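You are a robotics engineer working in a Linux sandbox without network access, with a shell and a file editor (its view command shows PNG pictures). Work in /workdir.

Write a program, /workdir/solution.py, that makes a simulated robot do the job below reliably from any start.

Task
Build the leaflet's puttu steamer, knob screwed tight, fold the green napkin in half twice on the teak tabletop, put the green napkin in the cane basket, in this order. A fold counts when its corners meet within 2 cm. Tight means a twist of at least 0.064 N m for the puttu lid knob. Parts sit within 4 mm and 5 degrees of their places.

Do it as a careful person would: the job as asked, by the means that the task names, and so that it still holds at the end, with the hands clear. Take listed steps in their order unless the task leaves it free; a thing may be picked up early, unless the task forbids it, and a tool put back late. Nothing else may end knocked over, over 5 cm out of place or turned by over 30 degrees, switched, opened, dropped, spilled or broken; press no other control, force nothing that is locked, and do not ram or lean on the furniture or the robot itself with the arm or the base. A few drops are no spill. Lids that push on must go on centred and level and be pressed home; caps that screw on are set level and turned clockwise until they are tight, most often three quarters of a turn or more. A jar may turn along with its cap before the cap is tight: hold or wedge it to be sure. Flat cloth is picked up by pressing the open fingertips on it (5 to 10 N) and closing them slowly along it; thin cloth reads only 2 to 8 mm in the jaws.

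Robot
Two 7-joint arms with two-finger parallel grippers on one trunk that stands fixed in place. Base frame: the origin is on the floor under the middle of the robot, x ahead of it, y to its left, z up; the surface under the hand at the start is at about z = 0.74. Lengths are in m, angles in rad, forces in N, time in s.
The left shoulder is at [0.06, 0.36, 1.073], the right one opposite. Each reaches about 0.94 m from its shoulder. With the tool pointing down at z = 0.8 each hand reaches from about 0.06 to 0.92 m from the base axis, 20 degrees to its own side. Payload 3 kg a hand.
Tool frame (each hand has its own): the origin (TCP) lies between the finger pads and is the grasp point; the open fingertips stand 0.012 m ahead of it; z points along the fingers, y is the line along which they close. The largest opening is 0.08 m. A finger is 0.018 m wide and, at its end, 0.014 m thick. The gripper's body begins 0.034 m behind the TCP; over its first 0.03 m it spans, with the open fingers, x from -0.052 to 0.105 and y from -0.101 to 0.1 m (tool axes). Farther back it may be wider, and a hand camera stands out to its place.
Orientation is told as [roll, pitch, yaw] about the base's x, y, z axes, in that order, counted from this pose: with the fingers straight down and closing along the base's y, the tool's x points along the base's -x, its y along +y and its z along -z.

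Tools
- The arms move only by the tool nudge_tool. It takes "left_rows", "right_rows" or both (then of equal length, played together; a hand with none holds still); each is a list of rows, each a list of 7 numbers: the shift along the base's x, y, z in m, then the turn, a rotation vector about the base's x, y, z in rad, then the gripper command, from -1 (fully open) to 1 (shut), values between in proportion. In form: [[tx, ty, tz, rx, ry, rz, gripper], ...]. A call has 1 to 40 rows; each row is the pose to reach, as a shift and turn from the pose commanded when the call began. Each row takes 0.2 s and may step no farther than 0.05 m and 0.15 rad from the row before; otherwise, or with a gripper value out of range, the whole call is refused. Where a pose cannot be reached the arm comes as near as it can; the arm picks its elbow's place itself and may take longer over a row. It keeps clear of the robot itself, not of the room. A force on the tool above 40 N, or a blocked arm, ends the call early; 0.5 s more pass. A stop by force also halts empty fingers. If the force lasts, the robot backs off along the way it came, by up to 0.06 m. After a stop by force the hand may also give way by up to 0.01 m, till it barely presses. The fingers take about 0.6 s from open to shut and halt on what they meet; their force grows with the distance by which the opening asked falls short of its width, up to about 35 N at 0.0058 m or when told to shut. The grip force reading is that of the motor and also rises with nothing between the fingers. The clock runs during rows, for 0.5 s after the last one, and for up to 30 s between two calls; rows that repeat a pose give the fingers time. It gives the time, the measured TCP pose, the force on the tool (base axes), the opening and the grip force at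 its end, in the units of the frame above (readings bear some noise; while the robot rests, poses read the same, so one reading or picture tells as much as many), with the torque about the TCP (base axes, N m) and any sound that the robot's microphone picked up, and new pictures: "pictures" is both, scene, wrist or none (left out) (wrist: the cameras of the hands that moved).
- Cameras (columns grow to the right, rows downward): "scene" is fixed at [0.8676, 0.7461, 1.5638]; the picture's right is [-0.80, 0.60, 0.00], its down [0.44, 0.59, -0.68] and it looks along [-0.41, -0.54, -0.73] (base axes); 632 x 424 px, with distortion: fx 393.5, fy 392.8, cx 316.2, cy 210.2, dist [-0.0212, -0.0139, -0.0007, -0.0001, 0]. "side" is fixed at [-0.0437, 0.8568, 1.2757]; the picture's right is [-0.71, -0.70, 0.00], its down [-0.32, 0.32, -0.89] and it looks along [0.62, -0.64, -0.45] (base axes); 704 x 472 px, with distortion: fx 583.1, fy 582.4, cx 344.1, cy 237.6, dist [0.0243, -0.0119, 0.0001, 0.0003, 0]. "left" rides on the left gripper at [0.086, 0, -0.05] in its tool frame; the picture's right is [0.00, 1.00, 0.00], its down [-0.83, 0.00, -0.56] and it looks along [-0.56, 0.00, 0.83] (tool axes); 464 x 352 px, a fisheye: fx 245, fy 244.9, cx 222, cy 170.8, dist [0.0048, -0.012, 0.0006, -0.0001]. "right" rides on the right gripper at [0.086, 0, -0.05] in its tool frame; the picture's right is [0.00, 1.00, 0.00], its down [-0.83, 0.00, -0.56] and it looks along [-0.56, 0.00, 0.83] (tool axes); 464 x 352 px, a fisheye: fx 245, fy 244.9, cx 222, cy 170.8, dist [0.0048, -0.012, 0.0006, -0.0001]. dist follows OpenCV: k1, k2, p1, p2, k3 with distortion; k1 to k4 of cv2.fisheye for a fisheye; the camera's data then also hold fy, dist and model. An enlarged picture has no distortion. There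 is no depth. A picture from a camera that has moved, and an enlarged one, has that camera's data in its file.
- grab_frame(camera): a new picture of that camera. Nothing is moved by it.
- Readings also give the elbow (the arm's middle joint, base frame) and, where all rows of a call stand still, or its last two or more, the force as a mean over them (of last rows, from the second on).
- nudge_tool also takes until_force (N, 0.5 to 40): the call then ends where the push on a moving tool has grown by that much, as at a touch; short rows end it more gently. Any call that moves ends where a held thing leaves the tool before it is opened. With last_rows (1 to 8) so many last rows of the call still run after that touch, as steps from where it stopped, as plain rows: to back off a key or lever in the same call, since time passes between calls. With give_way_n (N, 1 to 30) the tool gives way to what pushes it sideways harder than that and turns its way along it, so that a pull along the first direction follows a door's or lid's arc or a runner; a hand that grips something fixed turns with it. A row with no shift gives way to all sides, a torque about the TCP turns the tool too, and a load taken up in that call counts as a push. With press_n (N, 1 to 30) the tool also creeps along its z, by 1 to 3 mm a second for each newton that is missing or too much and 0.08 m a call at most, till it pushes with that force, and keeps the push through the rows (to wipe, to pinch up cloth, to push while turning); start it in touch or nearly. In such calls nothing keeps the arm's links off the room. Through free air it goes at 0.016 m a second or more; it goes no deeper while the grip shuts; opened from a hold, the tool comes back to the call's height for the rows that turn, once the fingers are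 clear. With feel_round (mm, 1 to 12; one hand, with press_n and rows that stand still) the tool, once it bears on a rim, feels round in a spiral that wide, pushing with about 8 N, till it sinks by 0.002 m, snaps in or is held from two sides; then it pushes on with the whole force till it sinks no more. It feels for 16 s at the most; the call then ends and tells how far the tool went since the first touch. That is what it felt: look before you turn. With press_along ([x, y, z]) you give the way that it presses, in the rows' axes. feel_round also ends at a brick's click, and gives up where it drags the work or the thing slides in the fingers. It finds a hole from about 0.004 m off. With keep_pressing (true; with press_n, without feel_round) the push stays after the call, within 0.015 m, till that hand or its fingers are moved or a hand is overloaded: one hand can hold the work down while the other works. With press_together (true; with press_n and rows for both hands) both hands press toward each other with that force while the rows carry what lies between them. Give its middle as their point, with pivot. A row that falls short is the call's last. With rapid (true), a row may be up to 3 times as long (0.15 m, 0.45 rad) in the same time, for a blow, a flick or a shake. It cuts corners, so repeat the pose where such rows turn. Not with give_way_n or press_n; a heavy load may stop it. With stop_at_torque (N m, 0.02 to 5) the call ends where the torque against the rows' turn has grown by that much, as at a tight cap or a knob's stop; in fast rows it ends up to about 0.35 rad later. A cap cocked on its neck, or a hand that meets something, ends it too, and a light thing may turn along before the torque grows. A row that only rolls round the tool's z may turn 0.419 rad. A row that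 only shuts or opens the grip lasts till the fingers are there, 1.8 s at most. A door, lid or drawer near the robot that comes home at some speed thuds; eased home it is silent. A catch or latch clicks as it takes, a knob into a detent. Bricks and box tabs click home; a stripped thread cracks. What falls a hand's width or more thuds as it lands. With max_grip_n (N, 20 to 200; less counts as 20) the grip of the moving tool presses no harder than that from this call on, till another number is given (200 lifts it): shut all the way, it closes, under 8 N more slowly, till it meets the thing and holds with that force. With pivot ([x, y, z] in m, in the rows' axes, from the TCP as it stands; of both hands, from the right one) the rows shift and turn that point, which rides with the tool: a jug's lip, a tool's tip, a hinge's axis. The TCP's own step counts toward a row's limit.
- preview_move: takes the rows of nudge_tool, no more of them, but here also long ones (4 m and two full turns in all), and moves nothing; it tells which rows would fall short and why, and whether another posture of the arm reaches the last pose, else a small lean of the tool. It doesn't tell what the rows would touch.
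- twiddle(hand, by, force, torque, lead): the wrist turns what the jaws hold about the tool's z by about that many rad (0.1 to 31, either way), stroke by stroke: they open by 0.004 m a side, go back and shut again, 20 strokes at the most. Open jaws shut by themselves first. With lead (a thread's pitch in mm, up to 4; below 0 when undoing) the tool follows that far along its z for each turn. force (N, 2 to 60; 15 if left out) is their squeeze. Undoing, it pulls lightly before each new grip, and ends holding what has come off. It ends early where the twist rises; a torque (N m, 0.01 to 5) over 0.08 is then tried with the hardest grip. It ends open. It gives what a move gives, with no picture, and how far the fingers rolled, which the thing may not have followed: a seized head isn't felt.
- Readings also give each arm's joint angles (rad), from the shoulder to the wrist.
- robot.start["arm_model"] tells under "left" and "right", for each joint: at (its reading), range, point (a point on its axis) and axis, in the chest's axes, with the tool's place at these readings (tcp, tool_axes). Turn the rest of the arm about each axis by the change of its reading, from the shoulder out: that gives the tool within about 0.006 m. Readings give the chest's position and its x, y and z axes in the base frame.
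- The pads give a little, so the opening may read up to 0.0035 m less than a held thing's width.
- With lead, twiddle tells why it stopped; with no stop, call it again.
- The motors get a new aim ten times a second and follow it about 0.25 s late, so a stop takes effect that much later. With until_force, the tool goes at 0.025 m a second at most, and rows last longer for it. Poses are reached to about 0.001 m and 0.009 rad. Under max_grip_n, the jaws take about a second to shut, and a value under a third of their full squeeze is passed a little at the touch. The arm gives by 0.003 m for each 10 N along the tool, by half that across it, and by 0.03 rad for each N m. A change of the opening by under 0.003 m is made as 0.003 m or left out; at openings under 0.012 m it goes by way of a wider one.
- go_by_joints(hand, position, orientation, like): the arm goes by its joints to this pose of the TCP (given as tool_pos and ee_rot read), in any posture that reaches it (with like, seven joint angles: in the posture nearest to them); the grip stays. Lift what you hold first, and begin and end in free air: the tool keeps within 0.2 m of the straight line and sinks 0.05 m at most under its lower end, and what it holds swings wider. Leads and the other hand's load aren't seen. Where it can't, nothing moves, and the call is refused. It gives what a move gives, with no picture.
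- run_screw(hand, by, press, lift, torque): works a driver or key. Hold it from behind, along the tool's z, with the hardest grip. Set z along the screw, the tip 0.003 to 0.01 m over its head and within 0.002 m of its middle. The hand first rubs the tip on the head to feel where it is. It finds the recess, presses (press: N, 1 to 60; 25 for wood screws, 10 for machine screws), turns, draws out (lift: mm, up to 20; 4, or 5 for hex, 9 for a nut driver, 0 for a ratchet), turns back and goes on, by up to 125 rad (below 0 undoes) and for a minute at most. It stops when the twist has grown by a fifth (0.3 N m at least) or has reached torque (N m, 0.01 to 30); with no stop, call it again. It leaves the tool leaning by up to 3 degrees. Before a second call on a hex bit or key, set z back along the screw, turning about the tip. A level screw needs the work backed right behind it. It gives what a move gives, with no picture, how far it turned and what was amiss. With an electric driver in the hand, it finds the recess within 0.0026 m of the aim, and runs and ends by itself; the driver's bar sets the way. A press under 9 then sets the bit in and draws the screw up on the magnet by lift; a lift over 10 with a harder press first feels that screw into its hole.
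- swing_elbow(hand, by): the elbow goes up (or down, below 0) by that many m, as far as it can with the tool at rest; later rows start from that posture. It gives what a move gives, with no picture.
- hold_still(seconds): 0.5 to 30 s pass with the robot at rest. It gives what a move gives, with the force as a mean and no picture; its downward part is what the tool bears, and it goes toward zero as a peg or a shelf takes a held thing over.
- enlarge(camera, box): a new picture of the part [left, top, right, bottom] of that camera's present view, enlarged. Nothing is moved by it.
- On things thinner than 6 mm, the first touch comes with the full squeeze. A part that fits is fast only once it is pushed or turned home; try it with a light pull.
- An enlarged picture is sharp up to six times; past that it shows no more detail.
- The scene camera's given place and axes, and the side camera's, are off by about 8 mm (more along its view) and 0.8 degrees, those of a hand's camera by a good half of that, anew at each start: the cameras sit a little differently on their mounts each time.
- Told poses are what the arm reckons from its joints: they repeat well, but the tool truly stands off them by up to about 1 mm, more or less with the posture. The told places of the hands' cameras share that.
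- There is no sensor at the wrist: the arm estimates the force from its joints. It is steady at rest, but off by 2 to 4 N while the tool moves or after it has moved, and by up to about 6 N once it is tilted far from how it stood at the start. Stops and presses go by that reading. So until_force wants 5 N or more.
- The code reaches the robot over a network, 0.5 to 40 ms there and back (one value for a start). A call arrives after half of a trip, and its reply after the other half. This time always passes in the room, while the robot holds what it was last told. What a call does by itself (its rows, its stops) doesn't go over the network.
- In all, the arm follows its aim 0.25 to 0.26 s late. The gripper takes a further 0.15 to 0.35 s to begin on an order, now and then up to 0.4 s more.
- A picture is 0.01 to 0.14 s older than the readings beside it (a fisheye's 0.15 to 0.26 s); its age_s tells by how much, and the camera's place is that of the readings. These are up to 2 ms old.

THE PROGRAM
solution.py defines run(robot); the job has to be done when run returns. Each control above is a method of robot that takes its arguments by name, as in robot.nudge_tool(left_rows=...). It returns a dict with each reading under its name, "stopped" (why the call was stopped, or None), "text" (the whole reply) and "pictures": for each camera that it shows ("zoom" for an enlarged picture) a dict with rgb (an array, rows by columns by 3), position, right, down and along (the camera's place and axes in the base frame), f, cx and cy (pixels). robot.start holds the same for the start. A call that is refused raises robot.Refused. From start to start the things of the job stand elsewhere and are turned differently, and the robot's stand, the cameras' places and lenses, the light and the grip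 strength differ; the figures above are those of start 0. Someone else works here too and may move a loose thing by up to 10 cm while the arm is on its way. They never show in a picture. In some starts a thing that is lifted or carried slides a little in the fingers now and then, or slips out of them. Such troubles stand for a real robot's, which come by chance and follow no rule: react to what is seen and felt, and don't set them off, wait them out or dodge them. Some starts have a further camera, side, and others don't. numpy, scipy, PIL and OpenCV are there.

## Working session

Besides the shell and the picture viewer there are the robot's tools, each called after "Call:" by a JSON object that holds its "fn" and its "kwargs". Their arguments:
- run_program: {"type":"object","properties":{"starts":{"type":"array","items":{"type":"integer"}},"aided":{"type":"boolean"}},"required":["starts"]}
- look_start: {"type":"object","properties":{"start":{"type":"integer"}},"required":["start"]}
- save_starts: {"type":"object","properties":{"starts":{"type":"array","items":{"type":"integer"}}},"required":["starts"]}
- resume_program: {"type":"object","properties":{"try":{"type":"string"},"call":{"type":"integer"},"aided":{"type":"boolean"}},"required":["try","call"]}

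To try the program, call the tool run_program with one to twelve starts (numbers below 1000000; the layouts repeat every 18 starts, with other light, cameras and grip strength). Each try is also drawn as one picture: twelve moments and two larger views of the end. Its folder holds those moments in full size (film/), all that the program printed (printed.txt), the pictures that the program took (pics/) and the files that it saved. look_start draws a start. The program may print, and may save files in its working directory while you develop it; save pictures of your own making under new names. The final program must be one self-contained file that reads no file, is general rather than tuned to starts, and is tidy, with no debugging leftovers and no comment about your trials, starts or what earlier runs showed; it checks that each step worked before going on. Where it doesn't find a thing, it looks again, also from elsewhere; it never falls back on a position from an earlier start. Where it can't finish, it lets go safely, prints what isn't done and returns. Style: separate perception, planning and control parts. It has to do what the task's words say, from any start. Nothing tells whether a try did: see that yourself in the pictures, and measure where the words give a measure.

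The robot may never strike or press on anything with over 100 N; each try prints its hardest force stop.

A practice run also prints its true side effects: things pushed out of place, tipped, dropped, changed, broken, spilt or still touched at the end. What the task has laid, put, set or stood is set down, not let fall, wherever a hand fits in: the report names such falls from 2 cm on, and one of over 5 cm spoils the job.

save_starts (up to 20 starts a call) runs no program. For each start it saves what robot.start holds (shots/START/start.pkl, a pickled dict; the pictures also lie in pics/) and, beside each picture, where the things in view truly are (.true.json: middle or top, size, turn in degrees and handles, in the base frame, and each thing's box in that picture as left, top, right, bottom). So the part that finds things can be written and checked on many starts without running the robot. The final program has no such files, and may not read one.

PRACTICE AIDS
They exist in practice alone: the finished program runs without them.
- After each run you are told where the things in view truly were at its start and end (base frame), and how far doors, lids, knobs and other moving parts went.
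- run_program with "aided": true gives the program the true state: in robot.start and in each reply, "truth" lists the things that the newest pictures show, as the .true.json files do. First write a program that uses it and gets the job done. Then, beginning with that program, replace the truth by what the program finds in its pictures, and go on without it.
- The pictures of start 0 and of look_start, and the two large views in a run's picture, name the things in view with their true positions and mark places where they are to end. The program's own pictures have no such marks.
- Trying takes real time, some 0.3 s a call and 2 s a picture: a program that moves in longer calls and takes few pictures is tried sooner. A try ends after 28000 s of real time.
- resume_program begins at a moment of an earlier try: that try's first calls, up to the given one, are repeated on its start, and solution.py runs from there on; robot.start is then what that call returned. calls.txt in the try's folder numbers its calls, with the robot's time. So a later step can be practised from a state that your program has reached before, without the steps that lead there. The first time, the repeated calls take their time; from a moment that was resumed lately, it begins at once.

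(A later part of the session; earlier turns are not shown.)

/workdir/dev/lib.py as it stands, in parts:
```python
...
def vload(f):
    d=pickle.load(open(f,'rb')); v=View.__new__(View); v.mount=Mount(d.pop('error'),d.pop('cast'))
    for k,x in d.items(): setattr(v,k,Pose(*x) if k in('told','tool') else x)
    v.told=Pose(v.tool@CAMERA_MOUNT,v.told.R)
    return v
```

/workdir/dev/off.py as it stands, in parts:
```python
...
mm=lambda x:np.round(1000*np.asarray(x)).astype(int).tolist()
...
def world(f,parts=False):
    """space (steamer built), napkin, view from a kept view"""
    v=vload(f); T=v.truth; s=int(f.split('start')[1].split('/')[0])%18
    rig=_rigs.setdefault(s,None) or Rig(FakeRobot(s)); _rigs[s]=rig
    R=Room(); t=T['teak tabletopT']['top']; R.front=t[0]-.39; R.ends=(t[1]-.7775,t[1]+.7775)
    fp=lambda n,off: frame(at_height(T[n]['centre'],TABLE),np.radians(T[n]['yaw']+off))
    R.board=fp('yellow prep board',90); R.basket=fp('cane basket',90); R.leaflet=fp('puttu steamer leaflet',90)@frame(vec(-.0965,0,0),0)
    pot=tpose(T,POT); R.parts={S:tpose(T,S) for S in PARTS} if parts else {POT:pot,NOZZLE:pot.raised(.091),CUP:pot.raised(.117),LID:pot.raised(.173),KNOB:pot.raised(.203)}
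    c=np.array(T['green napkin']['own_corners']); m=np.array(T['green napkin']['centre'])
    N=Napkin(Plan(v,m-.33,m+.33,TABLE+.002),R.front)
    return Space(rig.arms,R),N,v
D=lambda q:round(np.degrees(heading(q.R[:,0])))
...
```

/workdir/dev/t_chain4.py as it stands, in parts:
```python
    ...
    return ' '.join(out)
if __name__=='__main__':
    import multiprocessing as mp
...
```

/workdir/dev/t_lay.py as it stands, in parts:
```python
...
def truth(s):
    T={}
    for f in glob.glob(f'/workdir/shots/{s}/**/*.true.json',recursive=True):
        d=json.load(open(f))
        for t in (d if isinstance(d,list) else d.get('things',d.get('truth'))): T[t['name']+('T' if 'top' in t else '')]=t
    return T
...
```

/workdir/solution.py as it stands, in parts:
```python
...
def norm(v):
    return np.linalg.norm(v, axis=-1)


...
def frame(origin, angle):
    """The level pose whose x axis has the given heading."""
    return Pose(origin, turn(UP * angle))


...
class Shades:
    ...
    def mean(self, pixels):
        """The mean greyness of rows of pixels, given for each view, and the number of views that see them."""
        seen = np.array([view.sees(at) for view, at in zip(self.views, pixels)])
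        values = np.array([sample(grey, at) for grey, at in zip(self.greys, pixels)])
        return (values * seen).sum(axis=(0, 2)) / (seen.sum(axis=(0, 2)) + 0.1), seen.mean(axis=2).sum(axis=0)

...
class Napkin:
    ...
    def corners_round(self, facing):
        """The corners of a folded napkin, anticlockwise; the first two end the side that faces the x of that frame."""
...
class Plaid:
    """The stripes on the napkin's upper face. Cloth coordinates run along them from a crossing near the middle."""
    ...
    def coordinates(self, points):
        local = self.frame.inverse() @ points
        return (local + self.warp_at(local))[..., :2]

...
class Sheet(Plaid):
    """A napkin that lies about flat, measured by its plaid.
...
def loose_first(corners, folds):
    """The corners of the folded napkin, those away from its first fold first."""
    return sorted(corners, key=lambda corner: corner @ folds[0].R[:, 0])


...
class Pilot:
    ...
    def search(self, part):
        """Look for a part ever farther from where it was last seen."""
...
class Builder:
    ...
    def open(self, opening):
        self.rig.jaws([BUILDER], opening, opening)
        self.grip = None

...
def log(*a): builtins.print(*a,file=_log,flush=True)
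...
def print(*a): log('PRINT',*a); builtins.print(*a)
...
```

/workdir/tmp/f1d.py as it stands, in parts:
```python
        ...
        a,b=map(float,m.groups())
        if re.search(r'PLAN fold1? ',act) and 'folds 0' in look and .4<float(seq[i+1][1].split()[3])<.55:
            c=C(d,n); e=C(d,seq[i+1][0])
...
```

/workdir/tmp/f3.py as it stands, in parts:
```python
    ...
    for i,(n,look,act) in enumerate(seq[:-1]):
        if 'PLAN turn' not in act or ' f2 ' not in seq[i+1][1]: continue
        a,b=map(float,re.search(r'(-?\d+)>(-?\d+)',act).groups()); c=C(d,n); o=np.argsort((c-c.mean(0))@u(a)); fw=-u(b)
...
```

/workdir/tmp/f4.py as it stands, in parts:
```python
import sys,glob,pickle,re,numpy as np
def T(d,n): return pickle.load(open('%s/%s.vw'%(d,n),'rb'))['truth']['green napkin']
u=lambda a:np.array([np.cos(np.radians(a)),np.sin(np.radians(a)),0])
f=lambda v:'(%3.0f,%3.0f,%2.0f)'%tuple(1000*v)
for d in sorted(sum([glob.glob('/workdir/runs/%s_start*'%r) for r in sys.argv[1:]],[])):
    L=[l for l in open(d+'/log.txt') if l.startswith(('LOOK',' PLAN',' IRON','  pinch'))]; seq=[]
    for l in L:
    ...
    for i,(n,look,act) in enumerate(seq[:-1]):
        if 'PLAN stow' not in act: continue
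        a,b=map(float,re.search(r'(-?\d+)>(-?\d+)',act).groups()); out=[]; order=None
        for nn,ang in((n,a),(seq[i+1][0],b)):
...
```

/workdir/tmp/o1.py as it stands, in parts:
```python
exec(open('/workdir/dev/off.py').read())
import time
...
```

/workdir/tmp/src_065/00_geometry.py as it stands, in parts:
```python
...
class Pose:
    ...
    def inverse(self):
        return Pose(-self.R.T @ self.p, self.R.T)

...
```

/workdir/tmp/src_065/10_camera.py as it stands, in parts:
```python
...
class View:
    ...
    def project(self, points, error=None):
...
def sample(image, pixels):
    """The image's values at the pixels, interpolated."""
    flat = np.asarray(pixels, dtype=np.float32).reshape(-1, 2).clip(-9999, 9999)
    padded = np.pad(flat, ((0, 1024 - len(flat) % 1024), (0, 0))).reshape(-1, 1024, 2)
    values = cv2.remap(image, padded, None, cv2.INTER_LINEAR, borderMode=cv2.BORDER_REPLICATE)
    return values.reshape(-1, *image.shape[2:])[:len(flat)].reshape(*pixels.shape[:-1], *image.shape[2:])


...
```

```bash
cd /workdir; cat src/42_clearance.py; sed -n 1,54p src/40_kinematics.py
```

```text
# ---------------------------------------------------------------------------
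# Planning: room for the hand and the arm
# ---------------------------------------------------------------------------

ARM_BALLS = 8


def hand_boxes(opening):
    """The gripper as boxes (low corner, high corner) in the tool frame; the four of the fingers come first."""
    half = opening / 2
    boxes = []
    for side in (-1, 1):
        boxes.append([(-0.009, side * half, -0.008), (0.009, side * (half + 0.014), FINGERTIP)])
        boxes.append([(-0.011, side * half, -0.034), (0.011, side * (half + 0.027), -0.008)])
    boxes += [[(-0.03, -0.102, -0.11), (0.03, 0.102, -0.034)], [(-0.053, -0.04, -0.11), (0.107, 0.04, -0.034)],
              [(-0.06, -0.06, -0.25), (0.06, 0.06, -0.11)]]
    return np.sort(np.array(boxes), axis=1)


def hand_clearance(poses, boxes, points, most=0.03):
    """For each pose, the least distance from the boxes to the points."""
    room = np.full(len(poses), most)
    middles, halves = boxes.mean(axis=1).astype(np.float32), (np.diff(boxes, axis=1)[:, 0] / 2).astype(np.float32)
    for i, pose in enumerate(poses):
        local = ((points - pose.p) @ pose.R).astype(np.float32)
        local = local[((local > boxes[:, 0].min(axis=0) - most) & (local < boxes[:, 1].max(axis=0) + most)).all(axis=1)]
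        if len(local):
            outside = np.abs(local[:, None] - middles) - halves
            room[i] = min(most, (norm(np.maximum(outside, 0)) + np.minimum(outside.max(axis=2), 0)).min())
    return room


def arm_balls(arm, joints):
    """The arm from the elbow to the fingers as balls, the hand's last: centres for each row of joint angles, and radii."""
    p, R, points, axes = arm.forward(joints)
    elbow, wrist, side = points[:, 3], points[:, 4], axes[:, 5]
    balls = [(wrist + share * (elbow - wrist) + offset * side, radius) for share, offset, radius in (
        (1.0, 0.0, 0.075), (0.75, 0.0, 0.075), (0.5, 0.02, 0.062), (0.25, 0.05, 0.062), (0.0, 0.065, 0.062), (0.0, -0.025, 0.062))]
    balls += [(p + R @ vec(*place), radius) for *place, radius in (
        (0, 0, -0.24, 0.055), (0, 0, -0.18, 0.055), (0, 0.035, -0.125, 0.05), (0, -0.035, -0.125, 0.05),
        (0, 0, -0.07, 0.038), (0, 0.07, -0.07, 0.038), (0, -0.07, -0.07, 0.038), (0.086, 0, -0.055, 0.026),
        (0, 0.03, -0.012, 0.022), (0, -0.03, -0.012, 0.022))]
    return np.stack([centre for centre, _ in balls], axis=1), np.array([radius for _, radius in balls])


def gap_between(first, second):
    """The least gap between two sets of balls, row by row."""
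    (a, a_radii), (b, b_radii) = first, second
    return (norm(a[:, :, None] - b[:, None]) - a_radii[:, None] - b_radii).min(axis=(1, 2))


class Space:
    """Judges hand poses by their ease: 1 where there is room to spare, below 0 where the pose cannot be taken."""

    def __init__(self, arms, room, without=()):
        self.arms, self.room = arms, room
        self.points = room.obstacles(without)
        self.tree = cKDTree(self.points)

    def parked(self, hand):
        return Pose(vec(0.4, 0.55, 1.13) if hand == "left" else vec(0.38, self.room.ends[0] + 0.18, 1.05), pointing_down())

    def hand_room(self, poses, opening, most=0.03):
        boxes = hand_boxes(opening)
        corners = np.array([corner for box in boxes[4:] for corner in itertools.product(*box.T)])
        corners = np.array([pose @ corners for pose in poses])
        to_room = np.minimum(corners[..., 2] - self.room.floor(corners), self.room.to_walls(corners) - 0.02).min(axis=1)
        return np.minimum(hand_clearance(poses, boxes, self.points, most), to_room)

    def arm_room(self, hand, joints):
        centres, radii = arm_balls(self.arms[hand], joints)
        to_things = np.minimum(self.tree.query(centres, distance_upper_bound=0.15)[0], centres[..., 2] - TABLE)
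        return (np.minimum(self.room.to_walls(centres), to_things) - radii)[:, :ARM_BALLS].min(axis=1)

    def ease(self, hand, poses, opening, berth=0.012):
        """The ease of each pose, and the joint angles for it."""
        joints, margin = self.arms[hand].solve(poses)
        ease = np.minimum((margin - 0.02) / 0.15, self.arm_room(hand, joints) / 0.03).clip(None, 1)
        open_ones = np.flatnonzero(ease > 0)
        if len(open_ones):
            room = self.hand_room([poses[i] for i in open_ones], opening, berth + 0.002)
            ease[open_ones] = np.minimum(ease[open_ones], (room - 0.002) / berth)
        return ease, joints

    def mutual_ease(self, joints, least_gap=-0.002):
        """The ease that the two arms leave each other, for rows of joint angles {hand: rows}."""
        return ((gap_between(*(arm_balls(self.arms[hand], joints[hand]) for hand in HANDS)) - least_gap) / 0.03).clip(None, 1)

    def lone_ease(self, hand, poses, opening, berth=0.012):
        """As ease, while the other hand is parked."""
        ease, joints = self.ease(hand, poses, opening, berth)
        idle = self.arms[other(hand)].solve([self.parked(other(hand))])[0]
        return np.minimum(ease, self.mutual_ease({hand: joints, other(hand): idle}, 0.012)), joints

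    def path_ease(self, paths, opening):
        """The least ease along the paths {hand: poses}, which are to be followed without a change of posture."""
        solved = {hand: (self.ease if len(paths) == 2 else self.lone_ease)(hand, path, opening) for hand, path in paths.items()}
        joints = {hand: rows for hand, (_, rows) in solved.items()}
        if max(np.abs(np.diff(rows, axis=0)).max() for rows in joints.values()) > 1.5:
            return -1.0
        return min([ease.min() for ease, _ in solved.values()] + ([self.mutual_ease(joints).min()] if len(paths) == 2 else []))

    def relaxed(self, hand, pose, least_lean=0.0):
        """The pose leaned so that the wrist is within easy reach and before the shelf; the higher the hand, the more it may lean."""
        shoulder = self.arms[hand].shoulder
        outward = level(pose.p - shoulder)
        wrist = shoulder + unit(outward) * np.clip(norm(outward), 0.36, 0.7 - 0.35 * max(0.0, pose.p[2] - 1.0))
        if pose.p[2] > SHELF_UNDERSIDE - 0.42:
            wrist[0] = min(wrist[0], self.room.front + SHELF_SETBACK - 0.14)
        lean = level(pose.p - wrist) / 0.22
        most = np.clip(4 * (pose.p[2] - TABLE - 0.04), least_lean, 0.8)
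        return pose.nudged(np.r_[0, 0, 0, np.cross(unit(lean), UP) * min(norm(lean), most)])

    def lifted(self, hand, pose, height):
        """The pose raised to at least that height, and kept off the shoulder, where the arm could not fold enough."""
        rise = max(0.0, height - pose.p[2])
        outward = level(pose.p - 0.2 * pose.axis - self.arms[hand].shoulder)
        return pose.shifted(UP * rise + unit(outward) * np.clip(0.33 - norm(outward), 0, rise / 2))

    def is_short_way(self, hand, start, goal, joints):
        """Whether the hand can go straight to a near goal with room to spare, and the arm's posture has not strayed."""
        if norm(goal.p - start.p) > 0.2 or norm(turn_vector(goal.R @ start.R.T)) > 2.2:
            return False
        ease, angles = self.lone_ease(hand, [start.blend(goal, share) for share in np.linspace(0, 1, 12)], FULL_OPENING, 0.02)
        return ease[1:-1].min() > 0.5 and np.abs(np.diff(np.r_[[joints], angles], axis=0)).max() < 0.4

    def route(self, hand, start, goal, opening):
        """The lowest poses over start and goal between which the arm can swing by its joints."""
        arm, routes = self.arms[hand], []
        for height in np.arange(0.88, 1.2, 0.06):
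            ends = [self.lifted(hand, pose, height) for pose in (start, goal)]
            joints, margins = arm.solve(ends)
            between = np.linspace(*joints, 14)[1:-1]
            poses = [Pose(p, R) for p, R in zip(*arm.forward(between)[:2])]
            room = min(self.arm_room(hand, between).min(), self.hand_room(poses, opening, 0.05).min())
            routes.append((min(room, 0.04) - (margins[1] < 0) - 0.5 * (margins[0] < 0), ends))
            if routes[-1][0] >= 0.04:
                break
        return max(routes, key=lambda route: route[0])[1]


# ---------------------------------------------------------------------------
# Planning: where to look from
# ---------------------------------------------------------------------------

LOOKER = "left"
ALL_ROUND = np.arange(24) * np.pi / 12


def viewpoint(point, distance, yaw, elevation, above_axis=0.2):
    """The tool pose from which the hand camera sees the point a little above its axis, clear of the fingers."""
    R = turn(UP * yaw) @ turn(vec(0, elevation - np.pi / 2 + CAMERA_SLANT - above_axis, 0)) @ FINGERS_DOWN
    sight = vec(-np.sin(CAMERA_SLANT - above_axis), 0, np.cos(CAMERA_SLANT - above_axis))
    return Pose(point - R @ (distance * sight + CAMERA_MOUNT), R)


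def sight_angles(tool, points):
    """The angles (to the right, downward) at which the hand camera sees the points."""
    local = (tool.inverse() @ points - CAMERA_MOUNT) @ turn(vec(0, -CAMERA_SLANT, 0))
    off_axis = np.arctan2(norm(local[:, :2]), local[:, 2])
    return unit(local[:, 1::-1] * (1, -1)) * off_axis[:, None]


def share_in_sight(tool, points):
    right, down = sight_angles(tool, points).T
    return np.mean((np.abs(right) < 0.85) & (down > -0.67) & (down < 0.28))


def plan_look(space, joints, points, distances, elevations, yaws):
    """The easiest pose from which the looking hand sees the points; joints are its present angles."""
    middle = (points.min(axis=0) + points.max(axis=0)) / 2
    options = list(itertools.product(enumerate(distances), enumerate(elevations), yaws))
    poses = [viewpoint(middle, distance, yaw, elevation) for (_, distance), (_, elevation), yaw in options]
    if not poses:
        raise StepFailed("there is no side left from which to look")
    ease, angles = space.lone_ease(LOOKER, poses, FULL_OPENING, 0.025)
    ranks = np.array([first + second for (first, _), (second, _), _ in options])
    shown = np.array([share_in_sight(pose, points) for pose in poses])
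    score = np.where(ease > 0, np.minimum(ease, 0.7) + 3 * shown - 0.1 * ranks - 0.03 * np.abs(angles - joints).max(axis=1), -np.inf)
    if not np.isfinite(score.max()):
        raise StepFailed(f"there is no place from which to look at {np.round(middle, 2)}")
    return poses[np.argmax(score)]


# ---------------------------------------------------------------------------
# Planning: reach
# ---------------------------------------------------------------------------

class ArmModel:
    """Forward and inverse kinematics of one arm, for many poses at once."""

    def __init__(self, model, chest):
        self.reference = np.array(model["at"])
        self.low, self.high = np.array(model["range"]).T
        self.points = chest @ np.array(model["point"])
        self.axes = unit(np.array(model["axis"]) @ chest.R.T)
        self.tool = chest @ Pose(np.array(model["tcp"]), Rotation.from_matrix(np.array(model["tool_axes"]).T).as_matrix())
        self.shoulder = self.points[0]
        self.handed = np.sign(self.axes[0, 2])

    def forward(self, joints):
        """Tool places, tool axes, and the joints' points and axes for rows of joint angles."""
        count = len(joints)
        R, p = np.tile(np.eye(3), (count, 1, 1)), np.zeros((count, 3))
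        points, axes = np.empty((count, 7, 3)), np.empty((count, 7, 3))
        for j in range(7):
            points[:, j], axes[:, j] = R @ self.points[j] + p, R @ self.axes[j]
            R = R @ turn(np.outer(joints[:, j] - self.reference[j], self.axes[j]))
            p = points[:, j] - R @ self.points[j]
        return R @ self.tool.p + p, R @ self.tool.R, points, axes

    def solve(self, poses):
        """Elbow-up joint angles for the poses, and how far each keeps from the joints' ends (rad)."""
        goal_p, goal_R = np.array([q.p for q in poses]), np.array([q.R for q in poses])
        wrist = goal_p - 0.2 * goal_R[:, :, 2] - self.shoulder
        azimuth = np.arctan2(wrist[:, 1], wrist[:, 0])
        yaw = np.arctan2(-goal_R[:, 1, 0] - goal_R[:, 0, 1], goal_R[:, 1, 1] - goal_R[:, 0, 0])
        middle = (self.low + self.high) / 2
        joints = np.tile(vec(0, 0.4, 0, 2.0, 0, 0.75, 0), (len(poses), 1))
        joints[:, 0] = self.handed * azimuth
        joints[:, 6] = middle[6] + wrap(self.handed * (azimuth - yaw) - middle[6])
        for step in range(30):
            p, R, points, axes = self.forward(joints)
            error = np.c_[goal_p - p, 0.3 * turn_vector(goal_R @ R.transpose(0, 2, 1))]
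            J = np.concatenate([np.cross(axes, p[:, None] - points), 0.3 * axes], axis=2)
            J[:, 2] *= 0.0 if step < 22 else 0.5
            change = (J @ np.linalg.solve(J.transpose(0, 2, 1) @ J + 3e-4 * np.eye(6), error[..., None]))[..., 0]
            change *= np.minimum(1.0, 0.4 / np.maximum(np.abs(change).max(axis=1), 1e-9))[:, None]
            joints = np.clip(joints + change, self.low, self.high)
        room = np.minimum(joints - self.low, self.high - joints)
        room[:, 3] = np.minimum(self.high[3] - joints[:, 3], (joints[:, 3] - 0.55) / 2)
        return joints, np.where(norm(error) < 0.002, room.min(axis=1), -norm(error))

    def yaw(self, joints):
        """About how far the tool is turned round the vertical, counting whole turns."""
        return self.handed * (joints[..., 0] - joints[..., 6])
```

```bash
cd /workdir; cp src/*.py tmp/src_065/ 2>/dev/null; cat src/*.py > solution.py; cat dev/lib.py | head -20; cat > tmp/g1.py <<'E'
exec(open('/workdir/dev/off.py').read())
import re,glob
u=lambda a:np.array([np.cos(np.radians(a)),np.sin(np.radians(a)),0])
def cases(runs):
  for d in sorted(sum([glob.glob('/workdir/runs/%s_start*'%r) for r in runs],[])):
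    L=[l for l in open(d+'/log.txt') if l.startswith(('LOOK',' PLAN',' IRON','  pinch'))]; seq=[]
    for l in L:
        if l.startswith('LOOK'): seq.append([l.split()[1],l,''])
        elif seq: seq[-1][2]+=l
    f1=f2=None
    for n,look,act in seq:
        F='%s/%s.vw'%(d,n)
        if ' f2 1 ' in look and f2 is not None: yield d[-12:].replace('_start',':'),n,F,f1,f2,bias,order
        m=re.search(r'(-?\d+)>(-?\d+)',act)
        if not m: continue
        a,b=map(float,m.groups())
        if 'PLAN fold' in act:
            _,N,v=world(F); S=Sheet(N); w=S.frame.R[:,:2]@S.centre; bias=np.array([w@u(a),w@u(a+90)]); f1=b; f2=None
        if 'PLAN turn' in act:
            c=np.array(vload(F).truth['green napkin']['own_corners']); o=np.argsort((c-c.mean(0))@u(a)); f2=b
            low=o[:2][np.argsort(c[o[:2],2])]; top=o[2:]; top=top[np.argsort([(t-low[0])%2 for t in top])[::-1]]; order=[low[0],low[1],top[1],top[0]]
        if 'PLAN stow' in act and f2 is not None: f1+=b-a; f2+=b-a
if __name__=='__main__':
  for name,n,F,f1,f2,bias,order in cases(sys.argv[1:]):
    _,N,v=world(F); c=np.array(v.truth['green napkin']['own_corners'])[order]; folds=[frame(np.zeros(3),np.radians(x)) for x in (f1,f2)]
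    if norm(c[:,None]-c).max()>.06: continue
    K=N.corners_round(folds[1]); corner=loose_first(K[2:],folds)[0]; P=Plaid(N)
    out=[]
    for want in (-folds[1].R[:,0],-folds[0].R[:,0]):
        k=np.argmax(abs(want@P.frame.R)); out.append((k,np.sign(want@P.frame.R[:,k])))
    A=np.array([s*P.frame.R[:,k] for k,s in out]); margins=.03+np.array([np.sign(u(f2)@u(f1+90))*bias[1],-bias[0]])
    co=P.coordinates(corner-.02*A.sum(0)); lag=(np.array([s*co[k] for k,s in out])+.02-margins+.012)%.05-.012
    T=(corner-c)@A.T; size=np.ptp(K@A.T,axis=0)
    print(name,n,'marg',mm(margins),'lag',mm(lag),'true L4',mm(T[3]),'err',mm(lag-T[3]),'| L1-3',mm(T[:3]),'z',mm(c[:,2]-.741),'size',mm(size))
E
python tmp/g1.py 065 064
```

```text
import glob,os,pickle,json,time,sys
exec(''.join(open(f).read() for f in sorted(glob.glob('/workdir/src/*.py'))))
np.set_printoptions(precision=4,suppress=True,linewidth=170)
def start(s): return pickle.load(open(f'/workdir/shots/{s}/start.pkl','rb'))
class FakeRobot:
    Refused=Exception
    def __init__(s,n): s.start=start(n)
def load(f,mount=None):
    p=pickle.load(open(f,'rb')); v=View(p,Pose(*p['tool']),p.get('opening',.08),mount or Mount()); v.truth={t['name']+('T' if 'top' in t else ''):t for t in p.get('truth') or []}; return v
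NAMES={POT:'puttu pot',NOZZLE:'steam nozzle',CUP:'puttu cup',SIEVE:'sieve disc',LID:'puttu cup lid',KNOB:'puttu lid knob'}
def middle(part,pose): return pose@vec(.0245*(part is CUP),0,part.height/2)
def draw(v,poses,k=2):
    im=cv2.resize(v.rgb[:,:,::-1],None,fx=k,fy=k,interpolation=cv2.INTER_CUBIC)
    for m,q in poses.items():
        e=Edges(m,q,v,.001)
        for u,a in zip(v.project(q@e.points),e.agreement): cv2.circle(im,tuple(np.round((u+.5)*k-.5).astype(int)),1,(0,int(255*a),int(255*(1-a))),-1)
    return im
def vload(f):
    d=pickle.load(open(f,'rb')); v=View.__new__(View); v.mount=Mount(d.pop('error'),d.pop('cast'))
    for k,x in d.items(): setattr(v,k,Pose(*x) if k in('told','tool') else x)
064:138 n06 marg [25, 25] lag [10, 16] true L4 [18, 10] err [-7, 6] | L1-3 [[13, 5], [17, 1], [3, 1]] z [0, 0, 10, 15] size [188, 188]
064:138 n07 marg [25, 25] lag [7, 14] true L4 [12, 6] err [-5, 9] | L1-3 [[13, 10], [16, 5], [1, 5]] z [0, 0, 7, 15] size [186, 186]
064:138 n13 marg [35, 35] lag [11, 10] true L4 [19, 33] err [-8, -23] | L1-3 [[10, 8], [15, 3], [1, 21]] z [0, 2, 14, 22] size [190, 188]
064:138 n14 marg [35, 35] lag [9, 0] true L4 [17, 20] err [-8, -19] | L1-3 [[9, 7], [13, 2], [0, 18]] z [0, 2, 13, 21] size [185, 185]
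064:198 n23 marg [35, 25] lag [-2, 6] true L4 [18, 37] err [-20, -31] | L1-3 [[23, 18], [5, 5], [18, 13]] z [-1, 2, 18, 23] size [179, 177]
064:198 n24 marg [35, 25] lag [-1, 6] true L4 [8, 21] err [-9, -16] | L1-3 [[25, 16], [8, 4], [6, 3]] z [-1, -2, 12, 22] size [179, 179]
064:199 n08 marg [35, 25] lag [6, 11] true L4 [11, 4] err [-5, 6] | L1-3 [[15, 7], [9, 0], [6, 1]] z [0, 0, 13, 13] size [186, 186]
064:199 n09 marg [35, 25] lag [3, 8] true L4 [6, 0] err [-4, 8] | L1-3 [[14, 7], [9, -1], [3, 0]] z [0, 0, 11, 11] size [185, 182]
064:199 n10 marg [35, 25] lag [3, 19] true L4 [8, 9] err [-5, 10] | L1-3 [[23, -1], [-2, 10], [7, 6]] z [5, 5, 16, 17] size [183, 173]
064:199 n11 marg [35, 25] lag [-1, 17] true L4 [3, 8] err [-4, 8] | L1-3 [[23, -1], [-3, 10], [5, 7]] z [5, 5, 15, 17] size [184, 174]
064:203 n22 marg [25, 35] lag [1, -9] true L4 [39, 3] err [-37, -13] | L1-3 [[1, 9], [2, 4], [12, 1]] z [0, 3, 19, 16] size [182, 189]
064:203 n23 marg [25, 35] lag [6, -11] true L4 [16, 2] err [-10, -13] | L1-3 [[3, 19], [4, 14], [1, 8]] z [0, 2, 8, 17] size [182, 192]
064:204 n08 marg [25, 25] lag [15, 1] true L4 [59, 22] err [-44, -21] | L1-3 [[13, 24], [23, 15], [35, 4]] z [0, 21, 20, 20] size [189, 188]
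064:204 n09 marg [25, 25] lag [4, 7] true L4 [10, -1] err [-6, 8] | L1-3 [[21, 29], [6, 17], [3, 6]] z [-22, 2, 4, 7] size [184, 188]
064:204 n10 marg [25, 25] lag [7, 11] true L4 [12, 3] err [-6, 8] | L1-3 [[39, -2], [7, 17], [4, 9]] z [5, 11, 13, 14] size [185, 183]
064:204 n11 marg [25, 25] lag [6, 11] true L4 [10, 3] err [-4, 8] | L1-3 [[39, -1], [5, 17], [3, 10]] z [5, 9, 11, 12] size [185, 182]
064:206 n08 marg [35, 25] lag [10, 14] true L4 [0, 4] err [10, 10] | L1-3 [[19, -2], [33, 26], [15, 5]] z [0, -1, 8, 1] size [185, 185]
064:206 n09 marg [35, 25] lag [9, 10] true L4 [1, 2] err [8, 7] | L1-3 [[20, -2], [34, 26], [13, 0]] z [0, -1, 9, 2] size [188, 184]
064:207 n06 marg [25, 25] lag [6, 10] true L4 [11, 1] err [-5, 9] | L1-3 [[1, 15], [4, 4], [2, 1]] z [0, 7, 9, 16] size [185, 190]
064:207 n07 marg [25, 25] lag [4, 12] true L4 [7, 2] err [-3, 10] | L1-3 [[0, 18], [2, 5], [0, 3]] z [0, 5, 8, 14] size [184, 188]
064:208 n07 marg [25, 25] lag [3, 17] true L4 [16, 21] err [-13, -4] | L1-3 [[22, 7], [19, 1], [-1, 2]] z [0, 1, 0, 13] size [187, 183]
064:208 n08 marg [25, 25] lag [-1, 12] true L4 [2, 11] err [-3, 0] | L1-3 [[24, 8], [21, 1], [0, 3]] z [0, 1, 0, 12] size [187, 184]
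064:211 n09 marg [25, 35] lag [5, -9] true L4 [26, 0] err [-21, -9] | L1-3 [[24, 9], [17, -2], [21, 13]] z [0, 0, 16, 11] size [197, 204]
064:211 n10 marg [25, 35] lag [8, -9] true L4 [13, 2] err [-5, -11] | L1-3 [[18, 19], [12, 8], [11, 20]] z [-1, 0, 17, 10] size [190, 198]
064:213 n07 marg [25, 25] lag [7, 18] true L4 [14, 13] err [-6, 5] | L1-3 [[4, 12], [5, 3], [3, 7]] z [0, 6, 12, 14] size [184, 181]
064:213 n08 marg [25, 25] lag [4, 13] true L4 [7, 5] err [-3, 8] | L1-3 [[4, 11], [4, 2], [1, 5]] z [0, 4, 8, 11] size [182, 182]
064:213 n09 marg [25, 25] lag [15, 21] true L4 [17, 14] err [-2, 8] | L1-3 [[48, 0], [5, 5], [-1, 19]] z [5, 6, 13, 12] size [191, 189]
064:213 n10 marg [25, 25] lag [16, 21] true L4 [18, 13] err [-2, 8] | L1-3 [[49, -1], [6, 5], [0, 19]] z [5, 6, 13, 12] size [191, 189]
064:214 n08 marg [35, 25] lag [13, 13] true L4 [19, 7] err [-6, 6] | L1-3 [[16, 21], [22, -1], [4, 16]] z [0, 0, 2, 12] size [188, 200]
064:214 n09 marg [35, 25] lag [16, 8] true L4 [21, 0] err [-4, 7] | L1-3 [[21, 22], [27, -1], [6, 12]] z [0, 0, 0, 9] size [198, 202]
065:216 n07 marg [25, 35] lag [20, 37] true L4 [22, -1] err [-3, 38] | L1-3 [[26, 9], [28, 4], [1, 12]] z [0, 0, 0, 6] size [211, 204]
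065:216 n08 marg [25, 35] lag [19, 37] true L4 [21, -3] err [-2, 40] | L1-3 [[27, 11], [30, 6], [-2, 10]] z [0, 0, 0, 4] size [204, 198]
065:217 n07 marg [25, 25] lag [16, 8] true L4 [20, 3] err [-4, 6] | L1-3 [[11, 20], [11, 7], [4, 3]] z [0, 0, 7, 13] size [191, 194]
065:217 n08 marg [25, 25] lag [15, 7] true L4 [19, 0] err [-4, 8] | L1-3 [[10, 19], [10, 6], [1, 1]] z [0, 0, 5, 13] size [195, 193]
065:217 n09 marg [25, 25] lag [18, 10] true L4 [24, 4] err [-6, 6] | L1-3 [[0, 14], [2, 4], [3, 11]] z [5, 6, 15, 21] size [189, 183]
065:217 n10 marg [25, 25] lag [18, 10] true L4 [22, 4] err [-4, 6] | L1-3 [[1, 14], [1, 3], [1, 12]] z [5, 6, 13, 19] size [191, 186]
065:219 n10 marg [25, 25] lag [17, 7] true L4 [23, -2] err [-6, 9] | L1-3 [[19, 11], [24, -4], [2, 1]] z [0, 0, 7, 13] size [198, 195]
065:219 n11 marg [25, 25] lag [16, 7] true L4 [23, -2] err [-6, 9] | L1-3 [[19, 12], [26, -2], [0, 3]] z [0, 0, 4, 14] size [200, 193]
065:220 n14 marg [25, 25] lag [7, 13] true L4 [0, 14] err [8, -1] | L1-3 [[2, 2], [-1, 11], [8, 10]] z [1, 1, 7, 2] size [181, 185]
065:220 n15 marg [25, 25] lag [9, 13] true L4 [0, 13] err [9, 0] | L1-3 [[2, 1], [-2, 10], [9, 8]] z [0, 0, 7, 2] size [182, 185]
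065:221 n12 marg [25, 25] lag [24, 6] true L4 [29, 0] err [-5, 5] | L1-3 [[0, 19], [10, 9], [11, 4]] z [0, 2, 15, 9] size [190, 178]
065:221 n13 marg [25, 25] lag [24, 6] true L4 [29, -1] err [-5, 7] | L1-3 [[-1, 18], [9, 8], [11, 3]] z [0, 2, 14, 9] size [189, 177]
065:221 n14 marg [25, 25] lag [0, 12] true L4 [35, -3] err [-35, 15] | L1-3 [[31, 14], [2, 8], [5, 23]] z [5, 10, 33, 15] size [190, 186]
065:221 n15 marg [25, 25] lag [1, 12] true L4 [37, -3] err [-36, 15] | L1-3 [[5, 7], [2, 3], [1, 20]] z [5, 6, 15, 12] size [194, 186]
065:222 n17 marg [25, 35] lag [1, 6] true L4 [1, 19] err [-1, -13] | L1-3 [[37, 46], [8, 1], [1, 7]] z [0, 0, 1, 6] size [182, 174]
065:222 n18 marg [25, 35] lag [-1, 5] true L4 [-3, 18] err [2, -13] | L1-3 [[34, 46], [6, 0], [-2, 6]] z [0, 0, 1, 6] size [183, 174]
065:223 n17 marg [25, 35] lag [17, 37] true L4 [15, 32] err [2, 5] | L1-3 [[12, 15], [1, 28], [22, -1]] z [5, 5, 16, 25] size [189, 193]
065:223 n18 marg [25, 35] lag [17, 37] true L4 [10, 26] err [7, 11] | L1-3 [[13, 14], [2, 27], [21, -2]] z [5, 5, 13, 23] size [192, 195]
065:225 n08 marg [35, 25] lag [8, 21] true L4 [1, 16] err [7, 5] | L1-3 [[17, 0], [14, 9], [11, 13]] z [0, 0, 11, 12] size [188, 185]
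065:225 n09 marg [35, 25] lag [9, 20] true L4 [1, 15] err [8, 5] | L1-3 [[17, 0], [14, 8], [10, 12]] z [0, 0, 10, 11] size [188, 183]
065:225 n10 marg [35, 25] lag [0, 0] true L4 [-6, 37] err [6, -37] | L1-3 [[11, 0], [4, 20], [4, 30]] z [5, 5, 14, 17] size [195, 208]
065:225 n11 marg [35, 25] lag [0, 0] true L4 [-5, 37] err [5, -37] | L1-3 [[11, -1], [4, 19], [5, 30]] z [5, 5, 13, 17] size [195, 208]
```

```bash
cd /workdir; grep -n "BASKET\b" src/2*.py | head -12; grep -n -A22 "def floor" src/24_room.py; grep -n -A22 "def obstacles" src/24_room.py; cat tmp/ed65.py | head -12; cat src/90_main.py; grep -n -A32 "def travel" src/62_pilot.py
```

```text
src/20_shapes.py:141:BASKET = Slab("basket", vec(0.25, 0.25, 0.035))
src/24_room.py:20:        return np.zeros(points.shape[:-1], bool) if self.basket is None else BASKET.covers(self.basket.inverse() @ points, margin)
src/24_room.py:45:            clouds.append(self.basket @ subdivided(BASKET.corners, 0.006)[0])
src/24_room.py:86:    return find_slab(BASKET, view, 0.09, 0.34)
22:    def floor(self, points):
23-        """The height of what a thing would stand on."""
24-        return TABLE + BOARD.size[2] * self.on_board(points) + BASKET_FLOOR * self.in_basket(points)
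25-
26-    def near_board_edge(self, point, distance):
27-        return bool(self.on_board(point, distance) and not self.on_board(point, -distance))
28-
29-    def rise(self, point):
30-        return point[2] - self.floor(point)
31-
32-    def to_walls(self, points):
33-        """The distance to the nearest of the walls and the shelf."""
34-        x, y, z = np.moveaxis(points, -1, 0)
35-        return np.min([self.front + TABLE_DEPTH - x, y - self.ends[0], np.maximum(self.front + SHELF_SETBACK - x, SHELF_UNDERSIDE - z)], axis=0)
36-
37-    def leaflet_points(self):
38-        x, y = (grid.ravel() for grid in np.meshgrid(np.linspace(0, 1, 45), np.linspace(-0.5, 0.5, 36)))
39-        return self.leaflet @ np.c_[LEAFLET_DEPTH * x, LEAFLET_WIDTH * y, LEAFLET_HEIGHT * (1 - np.abs(2 * x - 1))]
40-
41-    def obstacles(self, without=()):
42-        """Points on everything that stands up from the table."""
43-        clouds = [pose @ part.surface for part, pose in self.parts.items() if part not in without] + [np.empty((0, 3))]
44-        if self.basket is not None:
41:    def obstacles(self, without=()):
42-        """Points on everything that stands up from the table."""
43-        clouds = [pose @ part.surface for part, pose in self.parts.items() if part not in without] + [np.empty((0, 3))]
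44-        if self.basket is not None:
45-            clouds.append(self.basket @ subdivided(BASKET.corners, 0.006)[0])
46-        if self.leaflet is not None:
47-            clouds.append(self.leaflet_points())
48-        return np.concatenate(clouds)
49-
50-    def is_open_table(self, points, margin=0.0):
51-        """Whether the points lie over the table and before the leaflet."""
52-        inside = (points[..., 0] > self.front + margin) & (points[..., 1] > self.ends[0] + margin) & (points[..., 1] < self.ends[1] - margin)
53-        if self.leaflet is None:
54-            return inside
55-        local = self.leaflet.inverse() @ points
56-        return inside & ((local[..., 0] < -margin) | (np.abs(local[..., 1]) > LEAFLET_WIDTH / 2 + margin))
57-
58-
59-def colour_cast(view):
60-    """How far the camera shows the teak, which fills most of the picture, off its true colour."""
61-    colours = view.raw_colours[(view.hidden == 0) & (view.raw_colours[..., WARMTH] > LEAST_WARMTH)]
62-    return (np.median(colours, axis=0) - TEAK) * (0, 1, 1)
63-
import re
def sub(f,a,b):
    s=open(f).read(); assert s.count(a)==1,(f,a,s.count(a)); open(f,'w').write(s.replace(a,b))
def between(f,a,b,new):
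    s=open(f).read(); i=s.index(a); j=s.index(b,i) if b else len(s); open(f,'w').write(s[:i]+new+s[j:])
L='src/46_lays.py'
sub(L,"JAMMING_REACH = 0.45\n","JAMMING_REACH = 0.45\nPRESS_OPENING, PRESS_DIP = 0.012, 0.035\n")
sub(L,'''@dataclass(frozen=True, eq=False)
class Lay:''','''def pressing(hang, beyond):
    """The hangs of the hands before and after they open: one finger holds the cloth down, the other strokes it out backward, so far beyond the line."""
    sweep = FULL_OPENING - PRESS_OPENING
    start = replace(hang, edge=along(hang.edge, sweep + 0.02 - beyond), opening=PRESS_OPENING, dip=PRESS_DIP)
# ---------------------------------------------------------------------------
# The job
# ---------------------------------------------------------------------------

def run(robot):
    pilot = Pilot(robot)
    steps = {"find the things on the table": pilot.survey, "build the steamer": Builder(pilot).build,
             "fold the napkin and put it in the basket": Folder(pilot).fold_and_stow}
    try:
        for name, step in list(steps.items()):
            step()
            del steps[name]
        print("The steamer is built and the napkin lies folded in the basket.")
    except StepFailed as trouble:
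        print(f"Giving up: {trouble}. Not done: {'; '.join(steps)}.")
    finally:
        for hand in HANDS:
            with contextlib.suppress(StepFailed):
                pilot.park(hand)
14:    def travel(self, hand, goal):
15-        """Go to the goal, straight if it is near and the way is free, else over everything and down on it from above."""
16-        rig, space = self.rig, self.space()
17-        if space.is_short_way(hand, rig.pose(hand), goal, rig.joints(hand)):
18-            rig.move(hand, goal, spin=0.7)
19-            return
20-        up, over = space.route(hand, rig.pose(hand), goal, rig.opening[hand])
21-        if norm(up.p - rig.pose(hand).p) > 0.005:
22-            rig.follow({hand: [up]})
23-        try:
24-            rig.swing(hand, over)
25-        except StepFailed:
26-            rig.swing(hand, space.parked(hand))
27-            rig.swing(hand, over)
28-        if norm(goal.p - rig.pose(hand).p) > 0.004:
29-            rig.move(hand, goal)
30-
31-    def park(self, hand):
32-        place = self.space().parked(hand)
33-        if norm(self.rig.pose(hand).p - place.p) > 0.05:
34-            self.travel(hand, place)
35-
36-    @functools.cached_property
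37-    def lens(self):
38-        return self.rig.call("grab_frame", camera=LOOKER)["pictures"][LOOKER]
39-
40-    def glance(self, hand):
41-        """The whole picture of a hand's camera; that of the hand which does not look about is taken to show mostly teak."""
42-        rig = self.rig
43-        view = View(rig.call("grab_frame", camera=hand)["pictures"][hand], rig.pose(hand), rig.width(hand), self.mount)
44-        if hand != LOOKER:
45-            view.mount = Mount(cast=colour_cast(view))
46-        return view
```

```bash
cd /workdir; cat > tmp/g2.py <<'E'
exec(open('/workdir/dev/off.py').read())
ims=[]
for f in ('065_start217/n09','065_start225/n10','065_start221/n14'):
    S,N,v=world('runs/'+f+'.vw'); B=S.room.basket; g=np.arange(-.15,.15,.0005); X,Y=np.meshgrid(g,g,indexing='ij')
    im=sample(v.rgb,v.project(B@np.dstack([X,Y,0*X+.005])))[:,:,::-1].copy()
    for r in (.1,.11,.125): a=int((.15-r)/.0005); cv2.rectangle(im,(a,a),(600-a,600-a),(255,255,0),1)
    ims.append(im); print(f,D(B),mm(B.inverse()@np.array(v.truth['green napkin']['own_corners'])))
cv2.imwrite('tmp/a.png',np.hstack(ims))
E
python tmp/g2.py; sed -n 128,146p src/20_shapes.py; grep -n "def subdivided" -A10 src/*.py
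```

```text
065_start217/n09 13 [[-93, 92, 6], [-99, 68, 22], [-95, 90, 16], [-103, 89, 7]]
065_start225/n10 2 [[-87, 75, 15], [-88, 85, 6], [-81, 105, 6], [-97, 67, 18]]
065_start221/n14 -15 [[73, -67, 6], [69, -84, 16], [98, -58, 34], [102, -73, 11]]
POT = Part("pot", turned([(48, 0), (56.5, 10), (57.5, 45), (52, 58), (35.5, 78), (35.5, 98)], [(35.3, 98)], True), np.radians(90))
NOZZLE = Part("nozzle", turned([(32, 0), (32, 8), (40, 8), (40, 10), (9, 22), (9, 41), (5, 44)], [(40, 10), (4.5, 44)]),
              np.radians(136))
CUP = Part("cup", turned([(22, 0), (22, 2), (13.8, 8.5), (13.8, 16), (24, 18), (36.5, 34), (43, 62)], [(42.7, 62), (22, 1)], True),
           np.radians(68), turned([(7, 45), (7, 92)], [(7, 92)]))
SIEVE = Part("sieve", turned([(21, 0), (21, 3), (4.5, 3), (4.5, 12), (6.5, 12), (6.5, 28)], [(21, 3), (6, 28)]), np.radians(120))
LID = Part("lid", turned([(37.5, 0), (37.5, 6), (45, 6), (45, 9), (36, 14.5), (20, 20.5), (7.2, 22), (7.2, 30), (2.5, 30), (2.5, 40)],
                         [(45, 9), (7.2, 30)]), np.radians(144))
KNOB = Part("knob", turned([(10, 0), (11.7, 3), (11.7, 16), (9.2, 19)], [(9.2, 19), (10, 0), (11.7, 16), (11.7, 3)]), np.radians(90))
PARTS = (POT, NOZZLE, CUP, SIEVE, LID, KNOB)

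TABLE = 0.74
BOARD = Slab("board", vec(0.34, 0.26, 0.01))
BASKET = Slab("basket", vec(0.25, 0.25, 0.035))
BASKET_FLOOR = 0.005
LEAFLET_WIDTH, LEAFLET_DEPTH, LEAFLET_HEIGHT = 0.42, 0.193, 0.265
TABLE_DEPTH, SHELF_SETBACK, SHELF_UNDERSIDE = 0.78, 0.52, 1.35


src/20_shapes.py:10:def subdivided(line, spacing):
src/20_shapes.py-11-    """Points along a polyline, with the direction of the line at each."""
src/20_shapes.py-12-    pieces = [(a + share * (b - a), unit(b - a)) for a, b in itertools.pairwise(line)
src/20_shapes.py-13-              for count in [int(norm(b - a) / spacing) + 1] for share in (np.arange(count) + 0.5) / count]
src/20_shapes.py-14-    return np.array(pieces).transpose(1, 0, 2)
src/20_shapes.py-15-
src/20_shapes.py-16-
src/20_shapes.py-17-@dataclass(frozen=True, eq=False)
src/20_shapes.py-18-class Turned:
src/20_shapes.py-19-    """A solid of revolution about z: its profile (radius, height) from the foot up, and its sharp rims."""
src/20_shapes.py-20-    profile: np.ndarray
```

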